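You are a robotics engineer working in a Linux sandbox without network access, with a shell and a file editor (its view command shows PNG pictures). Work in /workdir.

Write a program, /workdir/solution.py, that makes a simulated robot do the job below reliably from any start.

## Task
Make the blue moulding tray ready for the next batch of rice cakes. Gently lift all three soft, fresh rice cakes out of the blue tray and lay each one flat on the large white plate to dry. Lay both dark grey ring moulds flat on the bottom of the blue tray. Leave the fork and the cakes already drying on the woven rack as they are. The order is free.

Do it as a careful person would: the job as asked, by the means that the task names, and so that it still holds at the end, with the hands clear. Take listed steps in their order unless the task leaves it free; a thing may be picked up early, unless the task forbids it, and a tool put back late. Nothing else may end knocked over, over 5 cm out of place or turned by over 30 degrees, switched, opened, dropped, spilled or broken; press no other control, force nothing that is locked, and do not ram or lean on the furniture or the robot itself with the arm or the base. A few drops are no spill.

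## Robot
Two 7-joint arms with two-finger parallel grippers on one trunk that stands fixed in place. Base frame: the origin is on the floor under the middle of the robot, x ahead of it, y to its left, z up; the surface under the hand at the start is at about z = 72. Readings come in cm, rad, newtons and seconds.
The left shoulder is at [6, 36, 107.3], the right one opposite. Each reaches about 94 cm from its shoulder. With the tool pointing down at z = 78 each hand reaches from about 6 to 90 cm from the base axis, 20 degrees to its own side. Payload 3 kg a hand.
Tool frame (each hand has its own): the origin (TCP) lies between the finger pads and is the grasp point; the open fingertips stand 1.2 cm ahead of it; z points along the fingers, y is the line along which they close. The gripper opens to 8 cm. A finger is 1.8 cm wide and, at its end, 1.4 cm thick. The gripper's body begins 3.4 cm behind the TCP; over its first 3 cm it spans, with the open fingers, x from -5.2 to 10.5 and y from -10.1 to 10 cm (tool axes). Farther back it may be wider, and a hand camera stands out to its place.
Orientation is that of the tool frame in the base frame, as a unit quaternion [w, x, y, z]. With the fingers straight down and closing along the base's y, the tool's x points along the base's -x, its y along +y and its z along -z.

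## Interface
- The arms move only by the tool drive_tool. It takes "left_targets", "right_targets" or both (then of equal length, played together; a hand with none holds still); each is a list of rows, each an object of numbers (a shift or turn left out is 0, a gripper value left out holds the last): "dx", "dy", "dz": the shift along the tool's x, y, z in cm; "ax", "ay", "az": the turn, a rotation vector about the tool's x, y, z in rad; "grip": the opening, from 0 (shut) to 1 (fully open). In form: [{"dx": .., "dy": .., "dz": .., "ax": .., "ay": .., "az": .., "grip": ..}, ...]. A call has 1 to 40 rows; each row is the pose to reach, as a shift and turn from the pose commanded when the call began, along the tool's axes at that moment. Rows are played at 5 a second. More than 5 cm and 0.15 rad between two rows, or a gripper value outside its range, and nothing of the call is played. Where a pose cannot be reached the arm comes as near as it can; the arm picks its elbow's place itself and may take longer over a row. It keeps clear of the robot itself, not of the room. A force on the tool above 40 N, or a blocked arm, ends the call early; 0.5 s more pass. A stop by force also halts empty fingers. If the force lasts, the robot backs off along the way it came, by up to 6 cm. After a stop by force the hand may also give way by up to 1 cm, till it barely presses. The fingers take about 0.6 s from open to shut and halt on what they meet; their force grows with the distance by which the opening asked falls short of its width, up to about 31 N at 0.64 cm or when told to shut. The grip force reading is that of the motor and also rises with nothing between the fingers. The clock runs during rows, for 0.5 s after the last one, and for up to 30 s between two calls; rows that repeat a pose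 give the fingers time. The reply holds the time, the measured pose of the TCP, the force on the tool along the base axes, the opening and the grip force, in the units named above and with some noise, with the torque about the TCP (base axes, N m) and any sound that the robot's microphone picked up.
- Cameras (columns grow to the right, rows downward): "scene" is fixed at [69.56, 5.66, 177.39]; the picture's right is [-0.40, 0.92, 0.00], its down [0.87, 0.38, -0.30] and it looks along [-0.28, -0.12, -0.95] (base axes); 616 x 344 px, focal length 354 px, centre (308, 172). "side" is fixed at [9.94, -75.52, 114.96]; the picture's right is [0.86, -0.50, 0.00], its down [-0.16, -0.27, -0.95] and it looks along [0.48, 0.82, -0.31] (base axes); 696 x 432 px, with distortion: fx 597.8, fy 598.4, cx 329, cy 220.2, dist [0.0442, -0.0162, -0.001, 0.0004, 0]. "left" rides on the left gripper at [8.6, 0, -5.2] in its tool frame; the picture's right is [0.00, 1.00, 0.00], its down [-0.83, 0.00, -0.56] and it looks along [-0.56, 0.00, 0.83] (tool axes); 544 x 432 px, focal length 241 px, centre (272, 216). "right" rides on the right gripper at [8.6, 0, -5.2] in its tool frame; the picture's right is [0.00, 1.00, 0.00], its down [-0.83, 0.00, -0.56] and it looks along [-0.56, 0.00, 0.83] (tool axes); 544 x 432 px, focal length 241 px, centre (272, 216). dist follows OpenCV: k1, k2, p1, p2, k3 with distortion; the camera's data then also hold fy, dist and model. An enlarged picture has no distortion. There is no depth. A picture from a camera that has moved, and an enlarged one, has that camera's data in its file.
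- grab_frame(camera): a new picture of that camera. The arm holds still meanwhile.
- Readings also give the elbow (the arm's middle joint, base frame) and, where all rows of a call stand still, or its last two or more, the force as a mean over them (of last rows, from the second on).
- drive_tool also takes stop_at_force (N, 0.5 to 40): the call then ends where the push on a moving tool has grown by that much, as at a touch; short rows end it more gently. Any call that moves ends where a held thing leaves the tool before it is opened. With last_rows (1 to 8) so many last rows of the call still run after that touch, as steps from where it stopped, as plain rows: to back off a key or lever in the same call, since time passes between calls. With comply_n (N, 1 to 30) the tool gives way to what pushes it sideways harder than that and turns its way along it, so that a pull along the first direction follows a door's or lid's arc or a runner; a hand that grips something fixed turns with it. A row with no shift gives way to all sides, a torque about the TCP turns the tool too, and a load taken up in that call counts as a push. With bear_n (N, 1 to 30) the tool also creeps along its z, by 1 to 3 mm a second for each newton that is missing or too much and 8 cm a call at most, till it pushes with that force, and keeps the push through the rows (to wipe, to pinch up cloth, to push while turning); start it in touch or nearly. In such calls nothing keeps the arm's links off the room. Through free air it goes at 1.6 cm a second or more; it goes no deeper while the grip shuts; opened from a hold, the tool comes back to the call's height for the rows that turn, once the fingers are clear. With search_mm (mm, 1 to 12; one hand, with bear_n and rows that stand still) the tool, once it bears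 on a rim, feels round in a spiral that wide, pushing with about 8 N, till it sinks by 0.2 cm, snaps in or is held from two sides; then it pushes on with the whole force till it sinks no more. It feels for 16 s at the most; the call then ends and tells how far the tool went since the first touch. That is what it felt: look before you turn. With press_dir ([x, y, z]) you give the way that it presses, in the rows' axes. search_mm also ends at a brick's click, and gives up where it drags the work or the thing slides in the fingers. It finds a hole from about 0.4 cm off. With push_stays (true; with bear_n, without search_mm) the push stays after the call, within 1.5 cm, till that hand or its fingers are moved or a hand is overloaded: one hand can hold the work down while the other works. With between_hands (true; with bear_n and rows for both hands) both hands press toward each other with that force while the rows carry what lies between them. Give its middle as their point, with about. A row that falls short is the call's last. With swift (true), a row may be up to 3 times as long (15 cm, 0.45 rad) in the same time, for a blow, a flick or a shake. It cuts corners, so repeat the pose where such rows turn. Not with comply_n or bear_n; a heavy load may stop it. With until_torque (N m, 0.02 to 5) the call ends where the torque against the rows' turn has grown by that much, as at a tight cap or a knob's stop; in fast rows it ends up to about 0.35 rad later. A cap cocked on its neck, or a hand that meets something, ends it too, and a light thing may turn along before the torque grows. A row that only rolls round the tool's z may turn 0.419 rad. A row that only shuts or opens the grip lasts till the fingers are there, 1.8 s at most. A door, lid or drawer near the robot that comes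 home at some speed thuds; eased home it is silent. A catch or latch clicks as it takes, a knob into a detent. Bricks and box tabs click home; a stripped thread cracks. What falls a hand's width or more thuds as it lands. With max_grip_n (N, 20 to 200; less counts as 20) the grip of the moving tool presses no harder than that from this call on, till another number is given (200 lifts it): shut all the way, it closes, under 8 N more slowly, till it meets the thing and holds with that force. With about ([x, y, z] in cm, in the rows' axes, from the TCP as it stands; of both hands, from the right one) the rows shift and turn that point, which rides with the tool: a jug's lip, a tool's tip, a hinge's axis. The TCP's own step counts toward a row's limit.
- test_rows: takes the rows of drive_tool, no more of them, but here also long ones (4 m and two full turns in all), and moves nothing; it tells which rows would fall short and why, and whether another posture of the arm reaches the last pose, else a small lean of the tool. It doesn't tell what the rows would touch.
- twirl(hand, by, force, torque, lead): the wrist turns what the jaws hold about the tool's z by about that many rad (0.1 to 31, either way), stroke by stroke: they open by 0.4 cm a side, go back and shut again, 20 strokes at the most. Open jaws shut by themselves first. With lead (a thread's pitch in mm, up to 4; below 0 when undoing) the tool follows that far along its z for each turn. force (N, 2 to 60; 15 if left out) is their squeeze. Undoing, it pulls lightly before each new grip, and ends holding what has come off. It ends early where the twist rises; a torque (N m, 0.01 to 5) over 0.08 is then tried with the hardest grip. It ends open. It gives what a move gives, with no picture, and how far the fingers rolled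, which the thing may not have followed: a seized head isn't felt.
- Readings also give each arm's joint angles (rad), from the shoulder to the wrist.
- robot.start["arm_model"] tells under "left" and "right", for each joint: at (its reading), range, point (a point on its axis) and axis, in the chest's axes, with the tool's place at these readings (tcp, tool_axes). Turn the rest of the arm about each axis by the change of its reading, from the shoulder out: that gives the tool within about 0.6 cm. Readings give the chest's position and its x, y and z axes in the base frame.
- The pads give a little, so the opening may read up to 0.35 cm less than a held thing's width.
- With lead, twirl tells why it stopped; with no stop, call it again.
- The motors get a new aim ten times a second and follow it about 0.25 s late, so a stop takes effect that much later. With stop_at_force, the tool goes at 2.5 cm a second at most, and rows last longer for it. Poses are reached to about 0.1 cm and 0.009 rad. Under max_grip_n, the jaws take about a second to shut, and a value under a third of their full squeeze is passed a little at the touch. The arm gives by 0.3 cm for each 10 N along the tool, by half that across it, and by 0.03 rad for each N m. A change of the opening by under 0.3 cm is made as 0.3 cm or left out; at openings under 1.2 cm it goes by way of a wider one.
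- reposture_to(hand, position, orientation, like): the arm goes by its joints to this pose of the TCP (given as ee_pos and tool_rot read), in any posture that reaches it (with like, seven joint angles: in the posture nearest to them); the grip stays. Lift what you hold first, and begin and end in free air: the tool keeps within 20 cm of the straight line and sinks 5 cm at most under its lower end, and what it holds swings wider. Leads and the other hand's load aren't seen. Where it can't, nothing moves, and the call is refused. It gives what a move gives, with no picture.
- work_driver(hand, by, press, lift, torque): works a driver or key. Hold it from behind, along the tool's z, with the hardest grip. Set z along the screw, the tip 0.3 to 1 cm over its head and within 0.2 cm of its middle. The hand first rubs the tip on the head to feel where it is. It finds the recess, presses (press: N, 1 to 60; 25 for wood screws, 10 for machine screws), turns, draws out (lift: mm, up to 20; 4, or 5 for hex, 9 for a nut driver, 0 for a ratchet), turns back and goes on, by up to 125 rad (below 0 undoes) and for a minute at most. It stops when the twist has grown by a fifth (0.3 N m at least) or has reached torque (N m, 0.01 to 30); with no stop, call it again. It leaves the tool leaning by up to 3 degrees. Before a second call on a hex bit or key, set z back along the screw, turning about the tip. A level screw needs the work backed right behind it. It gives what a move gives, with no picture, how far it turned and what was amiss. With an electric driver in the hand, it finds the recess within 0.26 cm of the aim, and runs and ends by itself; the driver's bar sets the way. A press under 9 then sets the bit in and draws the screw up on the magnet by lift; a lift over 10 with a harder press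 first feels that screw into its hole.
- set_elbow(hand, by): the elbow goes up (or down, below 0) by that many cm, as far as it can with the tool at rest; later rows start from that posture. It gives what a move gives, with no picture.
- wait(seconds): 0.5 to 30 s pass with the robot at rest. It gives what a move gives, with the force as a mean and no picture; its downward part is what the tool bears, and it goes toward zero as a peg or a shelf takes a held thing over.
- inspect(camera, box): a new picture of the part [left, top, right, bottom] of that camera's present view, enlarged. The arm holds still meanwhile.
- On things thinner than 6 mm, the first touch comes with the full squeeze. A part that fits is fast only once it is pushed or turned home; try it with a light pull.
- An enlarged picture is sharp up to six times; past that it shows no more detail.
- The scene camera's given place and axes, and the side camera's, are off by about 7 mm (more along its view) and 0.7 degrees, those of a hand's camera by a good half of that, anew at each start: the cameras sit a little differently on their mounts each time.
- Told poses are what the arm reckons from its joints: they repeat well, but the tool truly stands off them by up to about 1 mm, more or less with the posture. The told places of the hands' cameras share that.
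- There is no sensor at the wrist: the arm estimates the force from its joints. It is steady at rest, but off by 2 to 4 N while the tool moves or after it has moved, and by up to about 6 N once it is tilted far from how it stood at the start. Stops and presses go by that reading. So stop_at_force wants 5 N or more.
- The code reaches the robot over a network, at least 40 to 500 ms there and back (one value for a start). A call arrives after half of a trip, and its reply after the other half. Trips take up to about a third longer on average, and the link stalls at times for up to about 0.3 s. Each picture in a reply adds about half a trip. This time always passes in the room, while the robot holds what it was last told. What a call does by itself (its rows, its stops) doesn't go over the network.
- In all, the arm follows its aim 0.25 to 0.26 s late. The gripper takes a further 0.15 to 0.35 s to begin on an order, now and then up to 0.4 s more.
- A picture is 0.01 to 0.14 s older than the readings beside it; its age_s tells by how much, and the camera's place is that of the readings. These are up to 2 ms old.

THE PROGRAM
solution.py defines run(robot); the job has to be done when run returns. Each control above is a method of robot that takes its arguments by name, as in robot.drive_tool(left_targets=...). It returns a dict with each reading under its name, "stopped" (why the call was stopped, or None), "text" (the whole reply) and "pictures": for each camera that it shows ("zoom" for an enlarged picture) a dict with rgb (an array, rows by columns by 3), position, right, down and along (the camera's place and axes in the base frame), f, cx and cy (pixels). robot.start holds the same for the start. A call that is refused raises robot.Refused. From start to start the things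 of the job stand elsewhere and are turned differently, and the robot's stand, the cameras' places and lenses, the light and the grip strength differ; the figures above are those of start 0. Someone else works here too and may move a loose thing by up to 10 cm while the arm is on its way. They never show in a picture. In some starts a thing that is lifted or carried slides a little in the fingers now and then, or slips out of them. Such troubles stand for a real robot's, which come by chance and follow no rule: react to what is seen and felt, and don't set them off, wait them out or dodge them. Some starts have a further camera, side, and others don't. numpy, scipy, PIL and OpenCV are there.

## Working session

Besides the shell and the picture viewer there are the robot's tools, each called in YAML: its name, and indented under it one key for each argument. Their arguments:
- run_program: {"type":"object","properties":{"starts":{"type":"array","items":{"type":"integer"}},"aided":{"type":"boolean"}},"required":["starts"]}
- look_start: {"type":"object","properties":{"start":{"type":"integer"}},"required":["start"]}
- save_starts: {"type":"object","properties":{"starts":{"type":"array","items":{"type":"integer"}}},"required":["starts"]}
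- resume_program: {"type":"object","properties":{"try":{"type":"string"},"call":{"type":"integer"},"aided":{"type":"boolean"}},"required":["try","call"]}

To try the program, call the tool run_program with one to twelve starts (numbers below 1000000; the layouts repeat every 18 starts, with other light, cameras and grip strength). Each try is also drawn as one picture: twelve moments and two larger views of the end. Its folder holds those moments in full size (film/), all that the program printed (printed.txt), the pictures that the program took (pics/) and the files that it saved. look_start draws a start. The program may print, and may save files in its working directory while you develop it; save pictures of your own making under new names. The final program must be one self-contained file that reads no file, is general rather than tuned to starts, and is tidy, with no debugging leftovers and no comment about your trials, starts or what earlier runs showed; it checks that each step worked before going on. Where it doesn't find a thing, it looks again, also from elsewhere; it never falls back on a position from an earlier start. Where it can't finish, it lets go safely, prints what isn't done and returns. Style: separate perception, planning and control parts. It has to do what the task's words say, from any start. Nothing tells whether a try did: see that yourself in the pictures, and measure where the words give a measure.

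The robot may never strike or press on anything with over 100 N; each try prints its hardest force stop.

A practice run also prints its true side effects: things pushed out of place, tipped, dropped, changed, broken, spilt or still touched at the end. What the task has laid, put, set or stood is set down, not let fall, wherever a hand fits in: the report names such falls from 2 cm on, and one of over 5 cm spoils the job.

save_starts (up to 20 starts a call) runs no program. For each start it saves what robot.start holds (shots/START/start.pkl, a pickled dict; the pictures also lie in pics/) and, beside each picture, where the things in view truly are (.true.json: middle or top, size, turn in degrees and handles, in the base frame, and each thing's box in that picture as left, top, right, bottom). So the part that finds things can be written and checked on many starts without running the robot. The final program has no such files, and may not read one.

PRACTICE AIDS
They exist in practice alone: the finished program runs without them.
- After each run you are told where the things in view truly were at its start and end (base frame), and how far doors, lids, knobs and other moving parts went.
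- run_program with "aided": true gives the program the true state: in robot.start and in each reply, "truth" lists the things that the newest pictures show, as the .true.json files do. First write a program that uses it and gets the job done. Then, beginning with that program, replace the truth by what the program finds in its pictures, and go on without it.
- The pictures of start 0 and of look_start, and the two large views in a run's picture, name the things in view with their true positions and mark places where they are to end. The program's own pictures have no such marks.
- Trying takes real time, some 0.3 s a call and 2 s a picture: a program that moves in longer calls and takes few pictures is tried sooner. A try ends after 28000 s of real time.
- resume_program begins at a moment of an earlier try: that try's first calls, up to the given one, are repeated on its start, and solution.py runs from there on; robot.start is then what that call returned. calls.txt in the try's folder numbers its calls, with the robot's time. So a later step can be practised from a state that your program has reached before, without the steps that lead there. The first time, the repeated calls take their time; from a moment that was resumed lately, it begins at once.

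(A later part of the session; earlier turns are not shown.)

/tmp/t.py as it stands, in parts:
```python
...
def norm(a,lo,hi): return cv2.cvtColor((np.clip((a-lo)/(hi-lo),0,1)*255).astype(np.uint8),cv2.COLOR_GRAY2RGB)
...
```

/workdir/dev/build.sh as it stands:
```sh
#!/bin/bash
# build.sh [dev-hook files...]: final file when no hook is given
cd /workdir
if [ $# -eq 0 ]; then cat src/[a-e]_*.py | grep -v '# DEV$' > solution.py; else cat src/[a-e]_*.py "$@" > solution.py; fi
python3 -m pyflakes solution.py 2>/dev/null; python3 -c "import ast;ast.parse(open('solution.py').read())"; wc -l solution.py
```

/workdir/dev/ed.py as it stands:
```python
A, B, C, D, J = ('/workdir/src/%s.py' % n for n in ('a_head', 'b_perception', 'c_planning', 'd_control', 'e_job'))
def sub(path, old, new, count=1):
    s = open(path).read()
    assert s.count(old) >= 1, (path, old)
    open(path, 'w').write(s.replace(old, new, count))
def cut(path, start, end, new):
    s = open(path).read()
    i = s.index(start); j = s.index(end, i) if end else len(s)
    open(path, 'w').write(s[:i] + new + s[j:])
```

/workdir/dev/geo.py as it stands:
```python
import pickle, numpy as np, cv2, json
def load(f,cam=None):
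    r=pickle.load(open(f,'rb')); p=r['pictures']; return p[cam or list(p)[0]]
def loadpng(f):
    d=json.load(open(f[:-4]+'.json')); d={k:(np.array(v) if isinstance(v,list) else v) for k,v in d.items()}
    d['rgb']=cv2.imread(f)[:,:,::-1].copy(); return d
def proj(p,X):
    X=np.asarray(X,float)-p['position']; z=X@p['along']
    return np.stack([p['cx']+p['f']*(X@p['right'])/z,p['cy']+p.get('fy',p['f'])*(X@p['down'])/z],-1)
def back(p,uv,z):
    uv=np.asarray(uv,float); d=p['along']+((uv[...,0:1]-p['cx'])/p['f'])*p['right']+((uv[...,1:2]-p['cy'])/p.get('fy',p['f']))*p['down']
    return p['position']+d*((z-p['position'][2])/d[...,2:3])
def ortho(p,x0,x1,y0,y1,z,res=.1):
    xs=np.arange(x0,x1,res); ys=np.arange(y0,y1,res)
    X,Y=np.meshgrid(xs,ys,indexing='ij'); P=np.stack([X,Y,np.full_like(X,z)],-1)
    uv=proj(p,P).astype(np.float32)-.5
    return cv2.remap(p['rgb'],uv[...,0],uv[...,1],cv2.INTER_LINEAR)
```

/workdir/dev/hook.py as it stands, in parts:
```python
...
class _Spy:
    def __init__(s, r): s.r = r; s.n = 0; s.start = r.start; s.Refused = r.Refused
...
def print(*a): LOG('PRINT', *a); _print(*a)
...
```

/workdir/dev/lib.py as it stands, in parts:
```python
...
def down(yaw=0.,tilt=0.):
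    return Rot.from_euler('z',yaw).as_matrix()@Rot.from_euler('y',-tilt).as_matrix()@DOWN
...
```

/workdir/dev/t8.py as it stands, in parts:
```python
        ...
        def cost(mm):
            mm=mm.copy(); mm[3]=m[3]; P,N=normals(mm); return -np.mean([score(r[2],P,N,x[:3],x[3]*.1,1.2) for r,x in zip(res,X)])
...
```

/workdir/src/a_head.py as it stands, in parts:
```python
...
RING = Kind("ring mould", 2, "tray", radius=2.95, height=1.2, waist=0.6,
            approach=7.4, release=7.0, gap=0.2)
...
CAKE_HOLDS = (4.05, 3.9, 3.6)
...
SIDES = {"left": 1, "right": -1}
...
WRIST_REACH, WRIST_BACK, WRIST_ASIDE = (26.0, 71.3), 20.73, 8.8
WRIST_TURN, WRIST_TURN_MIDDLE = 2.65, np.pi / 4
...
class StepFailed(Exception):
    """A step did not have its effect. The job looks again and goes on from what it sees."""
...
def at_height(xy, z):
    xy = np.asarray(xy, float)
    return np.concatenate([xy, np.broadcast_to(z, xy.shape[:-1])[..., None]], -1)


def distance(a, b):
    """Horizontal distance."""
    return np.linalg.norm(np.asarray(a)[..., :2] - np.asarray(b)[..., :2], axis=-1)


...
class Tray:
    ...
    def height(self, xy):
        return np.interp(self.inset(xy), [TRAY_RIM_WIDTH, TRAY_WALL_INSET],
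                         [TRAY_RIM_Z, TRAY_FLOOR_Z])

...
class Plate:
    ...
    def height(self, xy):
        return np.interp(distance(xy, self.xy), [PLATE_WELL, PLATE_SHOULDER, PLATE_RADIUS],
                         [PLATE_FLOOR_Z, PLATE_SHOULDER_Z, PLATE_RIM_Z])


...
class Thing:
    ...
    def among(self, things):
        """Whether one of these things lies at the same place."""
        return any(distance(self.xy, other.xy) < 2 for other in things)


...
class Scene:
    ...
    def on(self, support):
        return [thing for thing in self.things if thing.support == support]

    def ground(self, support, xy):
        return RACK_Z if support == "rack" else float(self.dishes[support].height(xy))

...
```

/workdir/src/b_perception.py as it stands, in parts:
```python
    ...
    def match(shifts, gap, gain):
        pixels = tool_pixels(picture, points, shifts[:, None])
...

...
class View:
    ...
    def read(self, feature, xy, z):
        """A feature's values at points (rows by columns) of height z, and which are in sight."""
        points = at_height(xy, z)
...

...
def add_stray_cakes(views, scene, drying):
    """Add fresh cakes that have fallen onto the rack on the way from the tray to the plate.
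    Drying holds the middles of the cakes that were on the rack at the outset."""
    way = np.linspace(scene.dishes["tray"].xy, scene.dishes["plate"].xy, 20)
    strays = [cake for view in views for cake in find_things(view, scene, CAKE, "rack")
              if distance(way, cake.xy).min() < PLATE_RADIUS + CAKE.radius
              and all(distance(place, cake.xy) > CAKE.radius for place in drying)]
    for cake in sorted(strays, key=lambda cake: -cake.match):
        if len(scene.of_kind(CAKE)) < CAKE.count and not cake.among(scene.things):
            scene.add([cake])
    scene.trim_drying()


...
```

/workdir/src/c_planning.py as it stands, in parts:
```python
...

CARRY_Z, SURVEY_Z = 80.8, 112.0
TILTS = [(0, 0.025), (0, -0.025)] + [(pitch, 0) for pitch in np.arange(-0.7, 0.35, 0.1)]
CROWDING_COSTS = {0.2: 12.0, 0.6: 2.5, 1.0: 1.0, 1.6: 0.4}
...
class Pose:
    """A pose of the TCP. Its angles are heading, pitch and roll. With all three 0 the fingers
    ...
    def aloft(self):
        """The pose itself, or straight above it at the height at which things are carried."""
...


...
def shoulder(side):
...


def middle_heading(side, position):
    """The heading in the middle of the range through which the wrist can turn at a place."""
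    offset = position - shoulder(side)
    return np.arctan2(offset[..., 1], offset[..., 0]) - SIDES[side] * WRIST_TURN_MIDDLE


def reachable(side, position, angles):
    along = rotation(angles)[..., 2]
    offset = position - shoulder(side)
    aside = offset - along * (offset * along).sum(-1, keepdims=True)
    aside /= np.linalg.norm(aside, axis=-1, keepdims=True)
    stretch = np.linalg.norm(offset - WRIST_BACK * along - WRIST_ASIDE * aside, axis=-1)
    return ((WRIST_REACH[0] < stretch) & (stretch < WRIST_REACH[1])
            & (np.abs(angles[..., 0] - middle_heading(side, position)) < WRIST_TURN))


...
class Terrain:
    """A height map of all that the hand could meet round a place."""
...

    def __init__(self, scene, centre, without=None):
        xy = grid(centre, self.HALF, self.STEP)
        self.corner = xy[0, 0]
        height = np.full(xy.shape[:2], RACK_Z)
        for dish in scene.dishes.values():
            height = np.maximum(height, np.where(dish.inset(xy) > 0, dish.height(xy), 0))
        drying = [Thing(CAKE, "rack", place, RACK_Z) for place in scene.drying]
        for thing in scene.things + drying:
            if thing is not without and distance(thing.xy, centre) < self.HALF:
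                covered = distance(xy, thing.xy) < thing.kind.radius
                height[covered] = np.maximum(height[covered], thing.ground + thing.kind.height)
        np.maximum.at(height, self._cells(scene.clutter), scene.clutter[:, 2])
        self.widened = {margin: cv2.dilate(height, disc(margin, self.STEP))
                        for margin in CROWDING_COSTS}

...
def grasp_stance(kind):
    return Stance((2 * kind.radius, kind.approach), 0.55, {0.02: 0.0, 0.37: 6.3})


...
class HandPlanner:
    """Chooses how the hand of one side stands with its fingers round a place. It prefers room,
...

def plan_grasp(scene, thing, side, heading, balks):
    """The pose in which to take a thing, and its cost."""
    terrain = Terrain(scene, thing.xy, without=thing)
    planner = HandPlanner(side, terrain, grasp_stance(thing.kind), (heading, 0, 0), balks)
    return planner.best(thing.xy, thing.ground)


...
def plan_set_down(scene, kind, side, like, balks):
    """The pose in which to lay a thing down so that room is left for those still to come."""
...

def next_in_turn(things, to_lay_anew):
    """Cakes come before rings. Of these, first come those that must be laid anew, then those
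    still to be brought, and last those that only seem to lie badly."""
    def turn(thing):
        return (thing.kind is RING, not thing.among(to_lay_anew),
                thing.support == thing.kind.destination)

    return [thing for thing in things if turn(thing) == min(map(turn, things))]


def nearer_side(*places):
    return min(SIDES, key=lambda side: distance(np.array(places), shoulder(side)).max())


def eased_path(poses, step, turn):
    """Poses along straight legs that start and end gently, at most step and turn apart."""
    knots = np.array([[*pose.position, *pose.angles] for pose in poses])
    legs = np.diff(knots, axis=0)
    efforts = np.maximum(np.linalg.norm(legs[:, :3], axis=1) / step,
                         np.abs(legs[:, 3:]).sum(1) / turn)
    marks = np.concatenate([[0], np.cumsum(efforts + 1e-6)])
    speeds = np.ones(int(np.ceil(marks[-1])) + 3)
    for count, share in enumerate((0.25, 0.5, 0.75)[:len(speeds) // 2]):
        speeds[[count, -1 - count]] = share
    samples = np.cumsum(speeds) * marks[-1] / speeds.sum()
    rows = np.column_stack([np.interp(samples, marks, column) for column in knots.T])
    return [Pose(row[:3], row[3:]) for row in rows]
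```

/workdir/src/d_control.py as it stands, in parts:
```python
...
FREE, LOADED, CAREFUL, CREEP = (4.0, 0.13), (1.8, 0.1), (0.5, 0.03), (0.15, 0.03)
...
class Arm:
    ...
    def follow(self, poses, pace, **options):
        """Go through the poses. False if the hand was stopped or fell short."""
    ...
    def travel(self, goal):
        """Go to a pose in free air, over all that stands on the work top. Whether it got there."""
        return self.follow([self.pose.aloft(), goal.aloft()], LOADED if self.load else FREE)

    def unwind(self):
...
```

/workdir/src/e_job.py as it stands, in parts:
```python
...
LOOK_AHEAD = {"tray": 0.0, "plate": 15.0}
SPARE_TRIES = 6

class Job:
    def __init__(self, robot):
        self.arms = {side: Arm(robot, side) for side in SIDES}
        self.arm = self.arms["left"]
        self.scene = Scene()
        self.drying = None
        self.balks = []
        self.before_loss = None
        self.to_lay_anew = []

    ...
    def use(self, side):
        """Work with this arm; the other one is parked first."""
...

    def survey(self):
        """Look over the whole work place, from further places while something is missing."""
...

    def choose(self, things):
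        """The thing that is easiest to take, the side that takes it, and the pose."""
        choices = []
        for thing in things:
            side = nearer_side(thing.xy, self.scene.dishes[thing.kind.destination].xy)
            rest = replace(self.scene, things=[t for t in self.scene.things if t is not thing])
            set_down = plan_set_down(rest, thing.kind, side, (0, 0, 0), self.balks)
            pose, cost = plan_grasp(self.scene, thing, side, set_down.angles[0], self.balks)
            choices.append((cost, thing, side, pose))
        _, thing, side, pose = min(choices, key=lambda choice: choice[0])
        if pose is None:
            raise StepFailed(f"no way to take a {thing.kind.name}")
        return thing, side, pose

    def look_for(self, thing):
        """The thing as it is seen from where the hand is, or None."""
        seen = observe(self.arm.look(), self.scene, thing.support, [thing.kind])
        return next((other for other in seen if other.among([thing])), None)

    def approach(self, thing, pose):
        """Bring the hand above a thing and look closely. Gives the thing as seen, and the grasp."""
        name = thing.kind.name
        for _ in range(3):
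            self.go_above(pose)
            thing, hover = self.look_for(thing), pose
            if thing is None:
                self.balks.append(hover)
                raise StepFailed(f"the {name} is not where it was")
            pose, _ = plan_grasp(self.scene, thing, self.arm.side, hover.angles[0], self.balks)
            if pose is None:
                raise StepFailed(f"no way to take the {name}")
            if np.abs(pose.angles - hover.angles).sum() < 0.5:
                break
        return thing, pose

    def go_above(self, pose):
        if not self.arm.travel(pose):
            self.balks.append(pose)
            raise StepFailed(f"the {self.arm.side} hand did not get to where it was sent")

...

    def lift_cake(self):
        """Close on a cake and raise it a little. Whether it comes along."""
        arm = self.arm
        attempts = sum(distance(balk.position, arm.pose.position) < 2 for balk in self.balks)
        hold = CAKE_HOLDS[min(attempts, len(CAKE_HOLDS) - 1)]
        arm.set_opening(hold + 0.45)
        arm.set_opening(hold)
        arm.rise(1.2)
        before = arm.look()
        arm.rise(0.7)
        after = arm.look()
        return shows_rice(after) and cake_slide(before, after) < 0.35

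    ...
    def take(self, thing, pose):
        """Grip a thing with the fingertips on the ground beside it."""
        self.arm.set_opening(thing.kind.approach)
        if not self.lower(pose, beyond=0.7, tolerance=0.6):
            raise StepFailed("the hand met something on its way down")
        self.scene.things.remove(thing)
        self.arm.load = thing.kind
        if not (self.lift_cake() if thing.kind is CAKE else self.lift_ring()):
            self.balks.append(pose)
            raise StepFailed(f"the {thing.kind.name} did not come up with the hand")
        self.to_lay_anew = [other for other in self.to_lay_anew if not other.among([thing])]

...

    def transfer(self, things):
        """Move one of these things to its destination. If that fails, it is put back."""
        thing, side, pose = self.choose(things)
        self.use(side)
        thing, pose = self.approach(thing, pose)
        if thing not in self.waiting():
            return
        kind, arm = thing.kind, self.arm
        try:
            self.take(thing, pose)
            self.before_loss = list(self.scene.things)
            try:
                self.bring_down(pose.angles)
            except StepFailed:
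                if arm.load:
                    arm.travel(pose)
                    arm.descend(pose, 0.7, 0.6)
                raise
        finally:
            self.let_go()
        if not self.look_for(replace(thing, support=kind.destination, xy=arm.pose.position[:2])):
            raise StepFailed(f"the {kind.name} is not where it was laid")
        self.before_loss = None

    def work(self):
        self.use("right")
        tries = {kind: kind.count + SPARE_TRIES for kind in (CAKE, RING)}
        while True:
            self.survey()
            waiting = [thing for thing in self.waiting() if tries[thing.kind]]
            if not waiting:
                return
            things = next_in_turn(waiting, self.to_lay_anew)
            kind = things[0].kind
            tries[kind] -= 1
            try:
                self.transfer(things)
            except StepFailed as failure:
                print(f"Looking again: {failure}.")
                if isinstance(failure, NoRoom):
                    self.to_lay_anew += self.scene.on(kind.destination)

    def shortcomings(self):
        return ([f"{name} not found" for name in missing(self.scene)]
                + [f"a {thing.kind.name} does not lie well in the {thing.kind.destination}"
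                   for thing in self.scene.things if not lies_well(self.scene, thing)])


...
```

run_program:
  starts: [61,62,63,64]
  aided: true

```text
start 61: the program ran to its end; ended at 539 s after 243 calls; force stops 1, the hardest at 40 N; side effects: fresh cake was dropped, not set down; ring was dropped, not set down; fresh rice cake was let fall 5 cm into its place; ring mould was let fall 6 cm into its place; picture: runs/020_start61/film.png
truly, at the start (base frame, cm): fresh rice cake middle [34.8, -12.6, 73.0]; dinner plate middle [74.4, -12.3, 73.5], turned 6.0 degrees; fresh rice cake middle [40.9, -14.5, 73.0]; fresh rice cake middle [40.0, -4.1, 73.0]; ring mould middle [54.3, -1.3, 72.6], turned -174.0 degrees; blue tray top [35.2, -7.3, 72.3], turned -88.0 degrees; ring mould middle [71.8, 10.6, 72.6], turned -89.0 degrees; drying rice cake middle [62.0, 18.6, 72.7], turned 154.0 degrees; drying rice cake middle [62.1, 24.2, 72.7], turned -110.0 degrees; drying rice cake middle [67.4, 18.7, 72.8], turned -113.0 degrees; drying rice cake middle [67.3, 23.9, 72.8], turned -97.0 degrees; drying rice cake middle [55.7, 18.1, 72.7], turned 67.0 degrees; drying rice cake middle [55.6, 24.0, 72.7], turned -154.0 degrees; drying rice cake middle [62.0, 29.6, 72.7], turned -11.0 degrees; drying rice cake middle [67.3, 29.2, 72.8], turned 6.0 degrees; drying rice cake middle [72.7, 18.7, 72.8], turned 64.0 degrees
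truly, at the end (base frame, cm): fresh rice cake middle [72.1, -8.7, 73.4]; dinner plate middle [74.3, -12.3, 73.5], turned 6.0 degrees; fresh rice cake middle [72.4, -15.3, 73.4]; fresh rice cake middle [77.5, -12.2, 73.6]; ring mould middle [39.8, -2.3, 72.9], turned -175.0 degrees; blue tray top [35.2, -7.3, 72.3], turned -88.0 degrees; ring mould middle [40.3, -12.1, 72.9], turned -100.0 degrees; drying rice cake middle [61.7, 48.3, 72.8], turned 67.0 degrees; drying rice cake middle [57.3, 42.5, 72.7], turned -69.0 degrees; drying rice cake middle [62.9, 42.7, 72.7], turned -148.0 degrees; drying rice cake middle [55.4, 48.3, 72.7], turned 142.0 degrees; drying rice cake middle [67.1, 48.1, 72.7], turned 179.0 degrees; drying rice cake middle [62.4, 36.7, 72.7], turned -29.0 degrees; drying rice cake middle [68.1, 42.0, 72.8], turned -69.0 degrees; drying rice cake middle [50.9, 42.8, 72.7], turned -121.0 degrees; drying rice cake middle [56.4, 36.4, 72.7], turned 97.0 degrees
Looking again: the rice cake slipped out of the hand.
Looking again: the rice cake is not where it was laid.
Looking again: the ring mould slipped out of the hand.
Looking again: the ring mould slipped out of the hand.
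Done: the cakes lie on the plate and the rings in the tray.

start 62: the program ran to its end; ended at 479 s after 206 calls; force stops 0; side effects: fresh cake tipped; fresh cake was dropped, not set down; ring was dropped, not set down; fresh rice cake was let fall 6 cm into its place; ring mould was let fall 6 cm into its place; picture: runs/020_start62/film.png
truly, at the start (base frame, cm): fresh rice cake middle [34.1, -11.3, 73.1]; dinner plate middle [77.5, -8.2, 73.5], turned -16.0 degrees; fresh rice cake middle [33.4, -18.3, 73.2]; fresh rice cake middle [42.6, -15.6, 73.2]; ring mould middle [74.9, 15.2, 72.8], turned -102.0 degrees; blue tray top [39.2, -11.2, 72.4], turned -175.0 degrees; ring mould middle [64.8, 14.4, 72.6], turned 118.0 degrees; drying rice cake middle [62.0, 23.6, 72.7], turned 154.0 degrees; drying rice cake middle [62.1, 29.2, 72.7], turned -110.0 degrees; drying rice cake middle [67.4, 23.7, 72.8], turned -113.0 degrees; drying rice cake middle [67.3, 28.9, 72.8], turned -97.0 degrees; drying rice cake middle [55.7, 23.1, 72.7], turned 67.0 degrees; drying rice cake middle [55.6, 29.0, 72.7], turned -154.0 degrees; drying rice cake middle [62.0, 34.6, 72.7], turned -11.0 degrees; drying rice cake middle [67.3, 34.2, 72.8], turned 6.0 degrees; drying rice cake middle [72.7, 23.7, 72.8], turned 64.0 degrees
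truly, at the end (base frame, cm): fresh rice cake middle [34.0, -11.2, 73.1]; dinner plate middle [77.5, -8.2, 73.5], turned -16.0 degrees; fresh rice cake middle [33.5, -18.2, 73.2]; fresh rice cake middle [70.2, -7.3, 74.0]; ring mould middle [41.8, -15.7, 73.1], turned -101.0 degrees; blue tray top [39.1, -11.0, 72.4], turned -174.0 degrees; ring mould middle [49.0, -12.5, 73.1], turned 137.0 degrees; drying rice cake middle [57.3, 47.5, 72.7], turned -69.0 degrees; drying rice cake middle [62.4, 41.7, 72.7], turned -29.0 degrees; drying rice cake middle [62.9, 47.7, 72.7], turned -148.0 degrees; drying rice cake middle [56.4, 41.4, 72.7], turned 97.0 degrees; drying rice cake middle [68.1, 47.0, 72.8], turned -69.0 degrees; drying rice cake middle [61.7, 53.3, 72.8], turned 67.0 degrees; drying rice cake middle [67.8, 41.8, 72.7], turned -161.0 degrees; drying rice cake middle [50.9, 47.8, 72.7], turned -121.0 degrees; drying rice cake middle [55.4, 53.3, 72.7], turned 142.0 degrees
Looking again: the rice cake slipped out of the hand.
Looking again: the rice cake slipped out of the hand.
Looking again: the hand met something on its way down.
Looking again: the hand met something on its way down.
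Looking again: the hand met something on its way down.
Looking again: no way to take a rice cake.
Looking again: no way to take a rice cake.
Looking again: no way to take a rice cake.
Looking again: no way to take a rice cake.
Looking again: the ring mould slipped out of the hand.
Looking again: the ring mould slipped out of the hand.
Not done: a rice cake does not lie well in the plate; a rice cake does not lie well in the plate; a rice cake does not lie well in the plate.

start 63: the program ran to its end; ended at 423 s after 219 calls; force stops 0; side effects: fresh cake was dropped, not set down; fresh rice cake was let fall 5 cm into its place; fresh rice cake was let fall 4 cm into its place; picture: runs/020_start63/film.png
truly, at the start (base frame, cm): fresh rice cake middle [33.3, -3.2, 73.0]; dinner plate middle [69.7, -4.9, 73.4], turned -76.0 degrees; fresh rice cake middle [39.4, -5.2, 73.0]; fresh rice cake middle [38.7, 5.1, 73.0]; ring mould middle [58.4, 19.2, 72.6], turned -161.0 degrees; blue tray top [33.9, 2.0, 72.3], turned -89.0 degrees; ring mould middle [75.0, 19.3, 72.8], turned -147.0 degrees; drying rice cake middle [55.7, 28.1, 72.7], turned 67.0 degrees; drying rice cake middle [49.4, 29.3, 72.7], turned -82.0 degrees; drying rice cake middle [62.0, 28.6, 72.7], turned 154.0 degrees; drying rice cake middle [55.6, 34.0, 72.7], turned -154.0 degrees; drying rice cake middle [62.1, 34.2, 72.7], turned -110.0 degrees; drying rice cake middle [49.2, 35.1, 72.7], turned 144.0 degrees; drying rice cake middle [67.4, 28.7, 72.8], turned -113.0 degrees; drying rice cake middle [43.5, 30.5, 72.8], turned 43.0 degrees; drying rice cake middle [67.3, 33.9, 72.8], turned -97.0 degrees
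truly, at the end (base frame, cm): fresh rice cake middle [63.0, -1.9, 73.7]; dinner plate middle [69.6, -4.9, 73.4], turned -76.0 degrees; fresh rice cake middle [39.4, -5.2, 73.0]; fresh rice cake middle [73.3, -4.9, 73.5]; ring mould middle [31.2, -5.5, 72.9], turned -161.0 degrees; blue tray top [33.9, 2.1, 72.3], turned -89.0 degrees; ring mould middle [38.6, 6.3, 72.9], turned -172.0 degrees; drying rice cake middle [62.4, 46.7, 72.7], turned -29.0 degrees; drying rice cake middle [56.4, 46.4, 72.7], turned 97.0 degrees; drying rice cake middle [62.0, 39.6, 72.7], turned -11.0 degrees; drying rice cake middle [55.3, 40.2, 72.7], turned -164.0 degrees; drying rice cake middle [67.8, 46.8, 72.7], turned -161.0 degrees; drying rice cake middle [57.3, 52.5, 72.7], turned -69.0 degrees; drying rice cake middle [62.9, 52.7, 72.7], turned -148.0 degrees; drying rice cake middle [67.3, 39.2, 72.8], turned 6.0 degrees; drying rice cake middle [50.0, 46.6, 72.8], turned 173.0 degrees
Looking again: the rice cake slipped out of the hand.
Looking again: the rice cake slipped out of the hand.
Looking again: the hand met something on its way down.
Looking again: the hand met something on its way down.
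Looking again: no way to take a rice cake.
Looking again: no way to take a rice cake.
Looking again: no way to take a rice cake.
Looking again: no way to take a rice cake.
Looking again: the ring mould slipped out of the hand.
Looking again: the ring mould slipped out of the hand.
Not done: a rice cake does not lie well in the plate; a rice cake does not lie well in the plate.

start 64: the program ran to its end; ended at 559 s after 281 calls; force stops 0; side effects: none; picture: runs/020_start64/film.png
truly, at the start (base frame, cm): fresh rice cake middle [38.3, -8.2, 73.0]; dinner plate middle [76.3, -10.2, 73.4], turned -98.0 degrees; fresh rice cake middle [44.4, -10.2, 73.0]; fresh rice cake middle [43.7, 0.1, 73.0]; ring mould middle [61.2, 11.0, 72.6], turned 44.0 degrees; blue tray top [38.8, -3.0, 72.3], turned -89.0 degrees; ring mould middle [76.8, 13.3, 72.6], turned 20.0 degrees; drying rice cake middle [60.7, 23.1, 72.7], turned 67.0 degrees; drying rice cake middle [60.6, 29.0, 72.7], turned -154.0 degrees; drying rice cake middle [54.4, 24.3, 72.7], turned -82.0 degrees; drying rice cake middle [67.0, 23.6, 72.7], turned 154.0 degrees; drying rice cake middle [67.1, 29.2, 72.7], turned -110.0 degrees; drying rice cake middle [54.2, 30.0, 72.7], turned 144.0 degrees; drying rice cake middle [60.3, 35.2, 72.7], turned -164.0 degrees; drying rice cake middle [72.4, 23.7, 72.8], turned -113.0 degrees; drying rice cake middle [67.0, 34.6, 72.7], turned -11.0 degrees
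truly, at the end (base frame, cm): fresh rice cake middle [77.8, -13.5, 73.5]; dinner plate middle [76.1, -10.2, 73.4], turned -98.0 degrees; fresh rice cake middle [72.2, -11.2, 73.4]; fresh rice cake middle [77.1, -7.1, 73.5]; ring mould middle [44.0, -8.1, 72.9], turned 44.0 degrees; blue tray top [38.9, -2.9, 72.3], turned -89.0 degrees; ring mould middle [43.5, 2.0, 72.9], turned 20.0 degrees; drying rice cake middle [62.3, 47.5, 72.7], turned -69.0 degrees; drying rice cake middle [61.4, 41.4, 72.7], turned 97.0 degrees; drying rice cake middle [55.9, 47.8, 72.7], turned -121.0 degrees; drying rice cake middle [55.0, 41.6, 72.8], turned 173.0 degrees; drying rice cake middle [67.4, 41.7, 72.7], turned -29.0 degrees; drying rice cake middle [60.4, 53.3, 72.7], turned 142.0 degrees; drying rice cake middle [67.9, 47.7, 72.7], turned -148.0 degrees; drying rice cake middle [60.3, 35.2, 72.7], turned -164.0 degrees; drying rice cake middle [54.1, 53.5, 72.8], turned -76.0 degrees
Looking again: the rice cake slipped out of the hand.
Looking again: the rice cake did not come up with the hand.
Looking again: the rice cake could not be brought to the plate.
Looking again: the rice cake did not come up with the hand.
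Looking again: the rice cake slipped out of the hand.
Looking again: the ring mould slipped out of the hand.
Done: the cakes lie on the plate and the rings in the tray.
```

```bash
cd /workdir && python3 dev/tr.py 020 62 18 110 | cut -c1-150 | grep -v "^[0-9]* \(grain\|NCC\)"; echo; python3 dev/tr.py 020 63 40 130 | cut -c1-150| grep -v "^[0-9]* \(grain\|NCC\)"; grep "40 N" runs/020_start61/log.txt | cut -c1-330
```

```text
18 PRINT FAULT rice cake 0.37 [ 55.89 -11.22  80.88]
22 LOOK fr[51.5, -11.4, 73.2]
25 PRINT Looking again: the rice cake slipped out of the hand.
29 scene ric/tr[ 33.56 -18.39]1.0 ric/tr[ 34.3 -11.39]0.96 ric/tr[ 52.09 -11.35]0.92
31  observe tray [( rice , tray , [ 52.19 -11.22] , 0.88)] 738
35 down [52.27, -11.26, 73.72] [ 0.16 -0.    0.  ] F [-2.5, 1.8, 4.9] w 6.4 0.1 J [ 0.46  0.6   STOP
39 LOOK fr[51.5, -11.3, 73.9]
41 LOOK fr[51.5, -11.3, 74.5]
42 PRINT FAULT rice cake 0.69 [70.4  -6.71 80.92]
46 LOOK fr[70.2, -7.3, 74.0]
49 PRINT Looking again: the rice cake slipped out of the hand.
53 scene ric/tr[ 33.58 -18.24]1.0 ric/tr[ 34.19 -11.21]0.96 ric/pl[70.52 -7.33]0.9
55  observe plate [( rice , plate , [70.6 -6.74] , 0.92)] 528
59 down [70.6, -6.72, 75.37] [ 1.2 -0.   0. ] F [-2.0, 1.5, 2.7] w 6.45 0.0 J [ 0.28  0.95  0.1 STOP
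60 down [70.59, -6.72, 75.37] [ 1.2 -0.  -0. ] F [-2.0, 1.6, 3.3] w 6.42 0.0 J [ 0.28  0.95  0. STOP
64 PRINT Looking again: the hand met something on its way down.
68 scene ric/tr[ 33.57 -18.21]1.0 ric/tr[ 34.19 -11.24]1.0 ric/pl[70.71 -7.5 ]0.94
70  observe plate [( rice , plate , [70.36 -6.94] , 0.9)] 523
74 down [70.36, -6.96, 75.33] [1.65 0.   0.01] F [-3.1, -0.3, 2.4] w 6.42 0.5 J [ 0.24  0.95  0 STOP
75 down [70.35, -6.95, 75.34] [1.65 0.   0.01] F [-1.2, 1.2, 2.0] w 6.4 0.2 J [ 0.24  0.95  0.2 STOP
79 PRINT Looking again: the hand met something on its way down.
83 scene ric/tr[ 33.58 -18.26]1.0 ric/tr[ 34.13 -11.23]1.0 ric/pl[70.64 -7.12]0.88
85  observe plate [( rice , plate , [70.75 -6.8 ] , 1.0)] 525
89 down [70.7, -6.78, 75.33] [ 0.75 -0.    0.  ] F [-1.8, 2.7, 1.8] w 6.4 0.0 J [ 0.34  0.95  0 STOP
90 down [70.7, -6.78, 75.31] [ 0.75 -0.    0.01] F [-1.6, 3.1, 2.2] w 6.4 0.0 J [ 0.34  0.95  0 STOP
94 PRINT Looking again: the hand met something on its way down.
98 scene ric/tr[ 33.58 -18.25]1.0 ric/tr[ 34.19 -11.21]0.98 ric/pl[70.58 -7.18]0.81
98 PRINT Looking again: no way to take a rice cake.
102 scene ric/tr[ 33.6 -18.27]1.0 ric/tr[ 34.2 -11.19]0.94 ric/pl[70.64 -7.17]0.9
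102 PRINT Looking again: no way to take a rice cake.
106 scene ric/tr[ 33.62 -18.29]1.0 ric/tr[ 34.2 -11.23]0.96 ric/pl[70.51 -7.42]0.88
106 PRINT Looking again: no way to take a rice cake.
110 scene ric/tr[ 33.57 -18.19]1.0 ric/tr[ 34.17 -11.18]0.98 ric/pl[70.78 -7.04]0.88
110 PRINT Looking again: no way to take a rice cake.

41 LOOK fr[71.9, -4.3, 75.0]
43 LOOK fr[73.2, -4.9, 79.9]
43    plate_stays (np.True_
43  observe plate [] 548
46 down [73.34, -4.87, 74.57] [-0. -0.  0.] F [0.5, -0.1, 1.5] w 3.89 0.5 J [ 0.38  1.07  0.07  
51 LOOK fr[73.3, -4.9, 73.5]
51  observe plate [( rice , plate , [73.23 -4.85] , 0.94)] 548
55 scene ric/tr[33.25 -3.31]1.0 ric/tr[39.37 -5.34]1.0 ric/pl[73.11 -4.88]0.88
57 LOOK fo[30.1, 8.0, 72.9]
57  observe tray [( rice , tray , [39.42 -5.05] , 1.0), ( rice , tray , [33.31 -3.06] , 0.98)] 518
61 down [33.36, -3.08, 73.55] [ 2.1 -0.  -0. ] F [0.2, -1.0, 0.6] w 6.39 0.1 J [ 0.64  0.49  0. STOP
65 LOOK fr[33.4, -3.2, 74.0]
67 LOOK fr[33.3, -3.2, 74.7]
68 PRINT FAULT rice cake 0.85 [62.81 -1.8  80.78]
72 LOOK fr[63.0, -1.9, 73.7]
75 PRINT Looking again: the rice cake slipped out of the hand.
79 scene ric/tr[39.33 -5.33]1.0 ric/pl[62.95 -1.78]0.98 ric/pl[73.18 -4.86]0.92
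81  observe plate [( rice , plate , [62.92 -1.9 ] , 0.88)] 524
85 down [62.98, -1.87, 75.37] [-1.05  0.   -0.  ] F [1.7, -0.7, 2.5] w 6.41 0.1 J [ 0.66  0.83  STOP
86 down [62.98, -1.86, 75.34] [-1.05  0.   -0.01] F [1.0, -0.5, 2.9] w 6.41 0.2 J [ 0.66  0.83  STOP
90 PRINT Looking again: the hand met something on its way down.
94 scene ric/tr[39.39 -5.35]1.0 ric/pl[62.87 -1.79]0.96 ric/pl[73.1 -4.91]0.96
96  observe plate [( rice , plate , [73.12 -4.85] , 0.94), ( rice , plate , [63.08 -1.86] , 0.94)] 527
100 down [63.07, -1.86, 75.21] [-0.6 -0.   0. ] F [0.6, -1.0, 1.1] w 6.41 0.9 J [ 0.58  0.83 -0 STOP
101 down [63.07, -1.86, 75.2] [-0.6 -0.   0. ] F [0.7, -1.0, 1.3] w 6.41 0.2 J [ 0.58  0.83 -0. STOP
105 PRINT Looking again: the hand met something on its way down.
109 scene ric/tr[39.4 -5.35]1.0 ric/pl[62.83 -1.73]0.98 ric/pl[73.07 -4.98]0.94
109 PRINT Looking again: no way to take a rice cake.
113 scene ric/tr[39.39 -5.35]1.0 ric/pl[73.08 -4.96]0.92 ric/pl[63.1 -1.83]0.9
113 PRINT Looking again: no way to take a rice cake.
117 scene ric/tr[39.37 -5.35]1.0 ric/pl[63.11 -1.72]0.98 ric/pl[73.14 -4.96]0.94
117 PRINT Looking again: no way to take a rice cake.
121 scene ric/tr[39.36 -5.36]1.0 ric/pl[73.06 -4.96]0.85 ric/pl[62.89 -1.84]0.85
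121 PRINT Looking again: no way to take a rice cake.
125 scene ric/tr[39.36 -5.34]1.0 ric/pl[73.08 -4.87]0.98 ric/pl[62.92 -1.73]0.88
128  observe rack [( ring , rack , [75.27 18.91] , 1.0)] 521
105 t 244.2 r 16 {'stop_at_force': 5} [34.7, -12.51, 73.6] [-1.04  0.   -0.  ] F [-1.1, -0.2, 0.5] w 6.4 0.1 J [ 0.68  0.42  0.    2.73 -0.01 -0.    1.74] stopped in row 13 (right hand): the force on the tool passed its limit at 40 N (the readings are from after th 
```

```bash
cd /workdir && python3 dev/tr.py 020 64 18 170 | cut -c1-130
```

```text
18 PRINT FAULT rice cake 0.78 [71.67 -8.1  80.9 ]
22 LOOK fr[71.8, -7.8, 73.4]
22 grain 0.06
25 PRINT Looking again: the rice cake slipped out of the hand.
29 scene ric/tr[38.36 -8.42]1.0 ric/tr[ 44.39 -10.46]1.0 ric/pl[71.82 -8.19]0.83
31  observe plate [( rice , plate , [71.63 -8.19] , 0.94)] 552
35 down [71.92, -8.27, 74.3] [-0.45 -0.5  -0.  ] F [-0.3, -2.8, 0.6] w 6.39 0.2 J [0.24 1.33 0. STOP
39 LOOK fr[71.7, -7.9, 74.2]
41 LOOK fr[71.6, -7.9, 74.7]
41 grain 1.08
41 NCC 0.88 [-9  1]
45 PRINT Looking again: the rice cake did not come up with the hand.
47 LOOK fr[72.1, -8.2, 73.4]
49 scene ric/tr[38.38 -8.4 ]1.0 ric/tr[ 44.43 -10.47]1.0 ric/pl[72.01 -8.7 ]0.85
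51  observe plate [( rice , plate , [71.87 -8.48] , 1.0)] 554
55 down [72.16, -8.63, 74.25] [-0.45 -0.49  0.01] F [-0.2, 0.1, -0.1] w 6.39 0.1 J [0.25 1.32 0 STOP
59 LOOK fr[72.0, -8.3, 74.2]
61 LOOK fr[72.0, -8.3, 74.9]
61 grain 0.94
61 NCC 0.94 [0 0]
63 LOOK fr[72.2, -8.5, 79.6]
63 grain 1.04
65 grain 1.03
67 grain 1.08
69 grain 1.1
71 grain 1.11
73 grain 1.11
76 down [72.15, -8.56, 74.27] [-0.45 -0.5   0.  ] F [0.6, -0.2, 0.6] w 3.91 0.0 J [0.21 1.34 0. STOP
80 PRINT Looking again: the rice cake could not be brought to the plate.
82 LOOK fr[72.1, -8.2, 73.4]
84 LOOK fo[35.1, 3.0, 72.9]
84 scene ric/tr[38.38 -8.4 ]1.0 ric/tr[ 44.43 -10.48]1.0 ric/pl[72.04 -8.71]0.88
86  observe plate [( rice , plate , [71.9 -8.51] , 0.96)] 552
90 down [72.23, -8.57, 74.26] [-0.45 -0.5   0.  ] F [-0.2, -0.7, 0.0] w 6.39 0.1 J [0.23 1.34 0 STOP
96 grain 1.0
96 NCC 0.89 [-8 -1]
100 PRINT Looking again: the rice cake did not come up with the hand.
104 scene ric/tr[38.4 -8.41]1.0 ric/tr[ 44.46 -10.46]1.0 ric/pl[71.79 -8.64]0.88
106  observe plate [( rice , plate , [71.89 -8.47] , 0.98)] 551
110 down [72.07, -8.56, 74.26] [-0.45 -0.4  -0.  ] F [0.4, -0.7, 0.3] w 6.39 0.1 J [0.26 1.21 0 STOP
114 LOOK fr[71.9, -8.3, 74.4]
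116 LOOK fr[72.0, -8.3, 75.1]
116 grain 1.04
116 NCC 0.97 [0 0]
118 LOOK fr[77.2, -7.1, 79.7]
118 grain 0.88
118    plate_stays (np.True_
118  observe plate [] 551
121 down [77.02, -7.35, 74.7] [-1.36 -0.4  -0.  ] F [0.6, -0.7, -0.7] w 3.63 0.4 J [0.28 1.16 0 
126 LOOK fr[77.2, -7.1, 73.5]
126  observe plate [( rice , plate , [76.98 -7.22] , 0.98)] 551
130 LOOK fo[35.1, 3.0, 72.9]
130 scene ric/tr[38.38 -8.41]1.0 ric/tr[ 44.41 -10.48]1.0 ric/pl[76.95 -7.41]0.88
132  observe tray [( rice , tray , [38.36 -8.27] , 1.0), ( rice , tray , [ 44.49 -10.38] , 0.98)] 501
136 down [38.36, -8.23, 73.56] [-1.05 -0.    0.  ] F [-0.4, -1.0, 0.5] w 6.39 0.0 J [0.72 0.47  STOP
140 LOOK fr[38.3, -8.2, 74.0]
142 LOOK fr[38.3, -8.2, 74.7]
142 grain 0.89
142 NCC 0.97 [-1  0]
143 PRINT FAULT rice cake 0.85 [ 72.02 -12.8   80.8 ]
147 LOOK fr[72.1, -12.5, 73.4]
147 grain 0.06
150 PRINT Looking again: the rice cake slipped out of the hand.
154 scene ric/tr[ 44.47 -10.41]1.0 ric/pl[ 72.17 -12.66]0.85 ric/pl[76.95 -7.28]0.81
156  observe plate [( rice , plate , [ 72.22 -12.47] , 0.96), ( rice , plate , [77.15 -6.97] , 0.92)] 548
160 down [72.44, -12.32, 74.27] [ 0.45 -0.4  -0.  ] F [0.6, -1.8, -0.1] w 6.39 0.1 J [ 0.31  1. STOP
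164 LOOK fr[72.0, -12.5, 74.4]
166 LOOK fr[72.0, -12.5, 75.0]
166 grain 1.3
166 NCC 0.93 [-2  0]
168 LOOK fr[77.9, -13.5, 79.7]
168 grain 1.45
168    plate_stays (np.True_
168  observe plate [] 548
```

```bash
cd /workdir && awk '/^61 LOOK/,/^76 /' runs/020_start64/log.txt | grep -v LOOK | cut -c1-230; grep -c "40 N" runs/0*/log.txt | grep -v ":0"; python3 - <<'E'
import glob,re,ast,numpy as np
for kind in ('fresh','ring '):
  out=[]
  for f in sorted(glob.glob('runs/00[589]_start*/log.txt')+glob.glob('runs/01[012]_start*/log.txt')):
    pos=None
    for l in open(f):
        m=re.search(r'^\d+ t [\d.]+ [lr] \d+ (?:\{.*?\})? ?(\[.*?\]) .* w ([\d.]+)',l)
        if m: pos=np.array(ast.literal_eval(m.group(1))); w=float(m.group(2))
        m=re.match(r'(\d+) LOOK \w+ (.*)',l)
        if m and pos is not None and pos[2]>79 and w<6.2:
            for n,c in ast.literal_eval(m.group(2)):
                if n==kind and c[2]>77: out.append((f[5:16],m.group(1),round(float(np.hypot(*(c-pos)[:2])),2),round(c[2]-pos[2],2)))
  print(kind,len(out),'xy',sorted(out,key=lambda o:-o[2])[:5],'z',sorted(out,key=lambda o:o[3])[:5],np.median([o[3] for o in out]))
E
```

```text
grain 0.94
NCC 0.94 [0 0]
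   plan_set_down Pose(position=array([ 79.24, -10.26,  74.78]), angles=array([ 2.85, -0.5 ,  0.  ])) cpu 0.7
62 t 119.7 r 30  [72.27, -8.73, 80.81] [-0.27 -0.5  -0.  ] F [0.4, -1.2, -2.2] w 3.91 0.0 J [0.26 1.35 0.16 0.53 0.12 1.68 0.58]  ['right hand out of reach, approached as far as the arm can: row 7 (row 7: the arm is stretched; sho
grain 1.04
   plan_set_down Pose(position=array([ 79.22, -10.54,  74.78]), angles=array([ 3.3, -0.5,  0. ])) cpu 0.6
64 t 121.9 r 27  [72.2, -8.8, 80.86] [-0.24 -0.5   0.  ] F [0.1, -0.4, -1.1] w 3.91 0.1 J [0.25 1.35 0.21 0.54 0.06 1.68 0.57]  ['right hand out of reach, approached as far as the arm can: row 2 (row 2: the arm is stretched; short
grain 1.03
   plan_set_down Pose(position=array([79.2 , -9.84, 74.78]), angles=array([ 3.75, -0.5 ,  0.  ])) cpu 0.6
66 t 124.0 r 27  [72.09, -8.87, 80.89] [-0.22 -0.5   0.  ] F [-0.3, -0.7, -0.3] w 3.91 0.5 J [0.26 1.39 0.22 0.47 0.05 1.72 0.56]  ['right hand out of reach, approached as far as the arm can: row 2 (row 2: the arm is stretched; sh
grain 1.08
   plan_set_down Pose(position=array([ 79.25, -10.97,  74.78]), angles=array([ 2.4, -0.5,  0. ])) cpu 0.6
68 t 126.2 r 29  [71.96, -8.93, 80.85] [-0.2 -0.5  0. ] F [0.7, -1.4, -0.5] w 3.91 0.6 J [0.26 1.41 0.21 0.43 0.04 1.75 0.54]  ['right hand out of reach, approached as far as the arm can: row 2 (row 2: the arm is stretched; short 
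grain 1.1
   plan_set_down Pose(position=array([78.6 , -7.82, 74.78]), angles=array([ 3.75, -0.5 ,  0.  ])) cpu 0.7
70 t 128.7 r 27  [71.81, -9.08, 80.86] [-0.15 -0.5  -0.  ] F [0.6, -0.5, -1.2] w 3.91 0.1 J [0.26 1.38 0.21 0.47 0.03 1.74 0.5 ]  ['right hand out of reach, approached as far as the arm can: row 3 (row 3: the arm is stretched; sho
grain 1.11
   plan_set_down Pose(position=array([ 78.75, -12.11,  74.78]), angles=array([ 2.85, -0.5 ,  0.  ])) cpu 0.7
72 t 131.1 r 28  [71.69, -9.22, 80.9] [-0.11 -0.5   0.  ] F [-0.3, -1.1, -1.0] w 3.91 0.0 J [0.27 1.38 0.21 0.47 0.01 1.74 0.47]  ['right hand out of reach, approached as far as the arm can: row 3 (row 3: the arm is stretched; sho
grain 1.11
74 t 133.6 r 7  [72.09, -8.59, 80.81] [-0.45 -0.5  -0.01] F [-0.4, -0.6, -0.5] w 3.91 0.5 J [0.19 1.19 0.23 0.86 0.12 1.48 0.74]  
75 t 137.3 r 14 {'stop_at_force': 10} [72.1, -8.58, 75.41] [-0.45 -0.5   0.  ] F [-0.6, 0.3, 0.0] w 3.91 0.1 J [0.2  1.31 0.23 0.78 0.12 1.44 0.71]  
76 t 140.6 r 16 {'stop_at_force': 5} [72.15, -8.56, 74.27] [-0.45 -0.5   0.  ] F [0.6, -0.2, 0.6] w 3.91 0.0 J [0.21 1.34 0.22 0.74 0.12 1.44 0.71] stopped in row 13 (right hand): the force on the tool changed by as much as was as
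runs/008_start21/log.txt:1
runs/008_start24/log.txt:1
runs/008_start28/log.txt:1
runs/020_start61/log.txt:1
fresh 80 xy [('011_start59', '20', 0.49, np.float64(-0.74)), ('010_start41', '19', 0.47, np.float64(-0.87)), ('008_start26', '42', 0.45, np.float64(-0.84)), ('011_start47', '19', 0.45, np.float64(-0.98)), ('010_start38', '18', 0.43, np.float64(-0.96))] z [('008_start22', '18', 0.1, np.float64(-1.54)), ('008_start21', '18', 0.18, np.float64(-1.33)), ('008_start24', '18', 0.26, np.float64(-1.24)), ('008_start28', '18', 0.2, np.float64(-1.23)), ('011_start46', '77', 0.21, np.float64(-1.23))] -0.92
ring  45 xy [('011_start44', '119', 0.5, np.float64(-0.87)), ('010_start39', '115', 0.42, np.float64(-0.8)), ('011_start45', '99', 0.41, np.float64(-0.83)), ('010_start37', '143', 0.38, np.float64(-0.86)), ('011_start43', '144', 0.34, np.float64(-0.8))] z [('012_start52', '124', 0.3, np.float64(-0.96)), ('012_start53', '97', 0.15, np.float64(-0.9)), ('011_start46', '147', 0.15, np.float64(-0.89)), ('011_start43', '121', 0.27, np.float64(-0.88)), ('011_start44', '119', 0.5, np.float64(-0.87))] -0.8
```

```bash
cd /workdir && cat > /tmp/e1.py <<'E'
exec(open('/workdir/dev/ed.py').read())
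sub(C,'{0.02: 0.0, 0.37: 6.3})','{0.02: 0.0, 0.37: 6.3, 0.8: 8.5})')
sub(C,'''def plan_grasp(scene, thing, side, heading, balks):
    """The pose in which to take a thing, and its cost."""
    terrain = Terrain(scene, thing.xy, without=thing)
    planner = HandPlanner(side, terrain, grasp_stance(thing.kind), (heading, 0, 0), balks)
''','''def side_for(scene, thing):
    return nearer_side(thing.xy, scene.dishes[thing.kind.destination].xy)


def plan_grasp(scene, thing, side, heading, balks):
    """The pose in which to take a thing, and its cost."""
    terrain = Terrain(scene.without(thing), thing.xy)
    planner = HandPlanner(side, terrain, grasp_stance(thing.kind), (heading, 0, 0), balks)
''')
sub(C,'def __init__(self, scene, centre, without=None):','def __init__(self, scene, centre):')
sub(C,'if thing is not without and distance','if distance')
sub(A,'''    def ground(self, support, xy):''','''    def without(self, thing):
        return replace(self, things=[other for other in self.things if other is not thing])

    def ground(self, support, xy):''')
cut(C,'def nearer_side(','def eased_path(','')
sub(C,'''def middle_heading(''','''def nearer_side(*places):
    return min(SIDES, key=lambda side: distance(np.array(places), shoulder(side)).max())


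def middle_heading(''')
cut(C,'def next_in_turn(','def eased_path(','''def next_in_turn(scene, things, to_lay_anew, balks):
    """Cakes come before rings. Of these, first come those that must be laid anew, then those
    still to be brought, and last those that only seem to lie badly; among equals the easiest."""
    def turn(thing):
        return (thing.kind is RING, not thing.among(to_lay_anew),
                thing.support == thing.kind.destination)

    return min((thing for thing in things if turn(thing) == min(map(turn, things))),
               key=lambda thing: plan_grasp(scene, thing, side_for(scene, thing), 0, balks)[1])


def route(side, start, goal):
    """Poses from start to goal, over all that stands on the work top. If the hand cannot turn
    within reach on the straight way, it turns at an easy distance from the shoulder."""
    start, goal = start.aloft(), goal.aloft()
    if all(reachable(side, pose.position, pose.angles, slack=0.4)
           for pose in eased_path([start, goal], 2.0, 0.1)):
        return [start, goal]
    outward = ((start.position + goal.position) / 2 - shoulder(side))[:2]
    place = at_height(shoulder(side)[:2] + TURNING_DISTANCE * outward / np.linalg.norm(outward),
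                      max(start.position[2], goal.position[2]))
    return [start, Pose(place, start.angles), Pose(place, goal.angles), goal]


''')
sub(C,'CARRY_Z, SURVEY_Z = 80.8, 112.0\n','CARRY_Z, SURVEY_Z, TURNING_DISTANCE = 80.8, 112.0, 54.0\n')
sub(C,'def reachable(side, position, angles):','def reachable(side, position, angles, slack=0.0):')
sub(C,'''    return ((WRIST_REACH[0] < stretch) & (stretch < WRIST_REACH[1])
            & (np.abs(angles[..., 0] - middle_heading(side, position)) < WRIST_TURN))
''','''    twist = np.abs(angles[..., 0] - middle_heading(side, position))
    return ((WRIST_REACH[0] - slack < stretch) & (stretch < WRIST_REACH[1] + slack)
            & (twist < WRIST_TURN + slack / 4))
''')
sub(D,'''        """Go to a pose in free air, over all that stands on the work top. Whether it got there."""
        return self.follow([self.pose.aloft(), goal.aloft()], LOADED if self.load else FREE)
''','''        """Go to a pose, or above it if it lies under the carrying height. Whether it got there."""
        return self.follow(route(self.side, self.pose, goal), LOADED if self.load else FREE)
''')
sub(J,'SPARE_TRIES = 6','ATTEMPTS_PER_THING, ATTEMPTS_IN_ALL = 4, 24')
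sub(J,'''        self.balks = []
''','''        self.balks = []
        self.attempts = []
''')
cut(J,'    def choose(self','    def look_for(','''    def attempts_on(self, thing):
        return sum(other.kind is thing.kind and other.among([thing]) for other in self.attempts)

    def grasp_for(self, thing, heading):
        pose, _ = plan_grasp(self.scene, thing, self.arm.side, heading, self.balks)
        if pose is None:
            raise StepFailed(f"there is no way to take the {thing.kind.name}")
        return pose

''')
cut(J,'    def approach(self','    def go_above(','''    def approach(self, thing):
        """Bring the hand above a thing and look closely. Gives the thing as seen, and the grasp,
        which is turned as nearly as may be like the hand that will lay it down."""
        self.use(side_for(self.scene, thing))
        set_down = plan_set_down(self.scene.without(thing), thing.kind, self.arm.side,
                                 (0, 0, 0), self.balks)
        pose = self.grasp_for(thing, set_down.angles[0])
        for _ in range(3):
            self.go_above(pose)
            seen, hover = self.look_for(thing), pose
            if seen is None:
                self.balks.append(hover)
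                raise StepFailed(f"the {thing.kind.name} is not where it was")
            thing, pose = seen, self.grasp_for(seen, hover.angles[0])
            if np.abs(pose.angles - hover.angles).sum() < 0.5:
                break
        return thing, pose

''')
sub(J,'''    def lift_cake(self):
        """Close on a cake and raise it a little. Whether it comes along."""
        arm = self.arm
        attempts = sum(distance(balk.position, arm.pose.position) < 2 for balk in self.balks)
        hold = CAKE_HOLDS[min(attempts, len(CAKE_HOLDS) - 1)]
''','''    def lift_cake(self, cake):
        """Close on a cake and raise it a little. Whether it comes along."""
        arm = self.arm
        hold = CAKE_HOLDS[np.clip(self.attempts_on(cake), 1, len(CAKE_HOLDS)) - 1]
''')
sub(J,'self.lift_cake() if','self.lift_cake(thing) if')
sub(J,'''    def transfer(self, things):
        """Move one of these things to its destination. If that fails, it is put back."""
        thing, side, pose = self.choose(things)
        self.use(side)
        thing, pose = self.approach(thing, pose)
''','''    def transfer(self, thing):
        """Move a thing to its destination. If that fails, it is put back."""
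        thing, pose = self.approach(thing)
''')
cut(J,'    def work(self','    def shortcomings(','''    def work(self):
        self.use("right")
        while True:
            self.survey()
            waiting = [thing for thing in self.waiting()
                       if self.attempts_on(thing) < ATTEMPTS_PER_THING]
            if not waiting or len(self.attempts) == ATTEMPTS_IN_ALL:
                return
            thing = next_in_turn(self.scene, waiting, self.to_lay_anew, self.balks)
            self.attempts.append(thing)
            try:
                self.transfer(thing)
            except StepFailed as failure:
                print(f"Looking again: {failure}.")
                if isinstance(failure, NoRoom):
                    self.to_lay_anew += self.scene.on(thing.kind.destination)

''')
E
python3 /tmp/e1.py
cat > dev/only_plate.py <<'E'

# ---- dev: only cakes that lie badly on the plate
_waiting = Job.waiting
Job.waiting = lambda job: [t for t in _waiting(job) if t.support == 'plate']
E
dev/build.sh dev/hook.py dev/only_plate.py
python3 - <<'E'
exec(open('/workdir/dev/rp.py').read())
for p,a in (([72.27, -8.73, 80.81],[-0.27,-0.5,0]),([71.69, -9.22, 80.9],[-0.11,-0.5,0]),([72.09, -8.59, 80.81],[-0.45,-0.5,0])):
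    print([s for s in np.arange(-2,3,0.1) if reachable('right',np.array(p),np.array(a),s)][0])
E
sed -n '49,50p;75,76p' runs/020_start62/calls.txt runs/020_start63/calls.txt | cut -c1-150
```

```text
1306 solution.py
0.6000000000000023
0.8000000000000025
-0.7999999999999989
49 107.7 s drive_tool
50 111.4 s drive_tool
75 167.4 s drive_tool
76 170.1 s drive_tool
```

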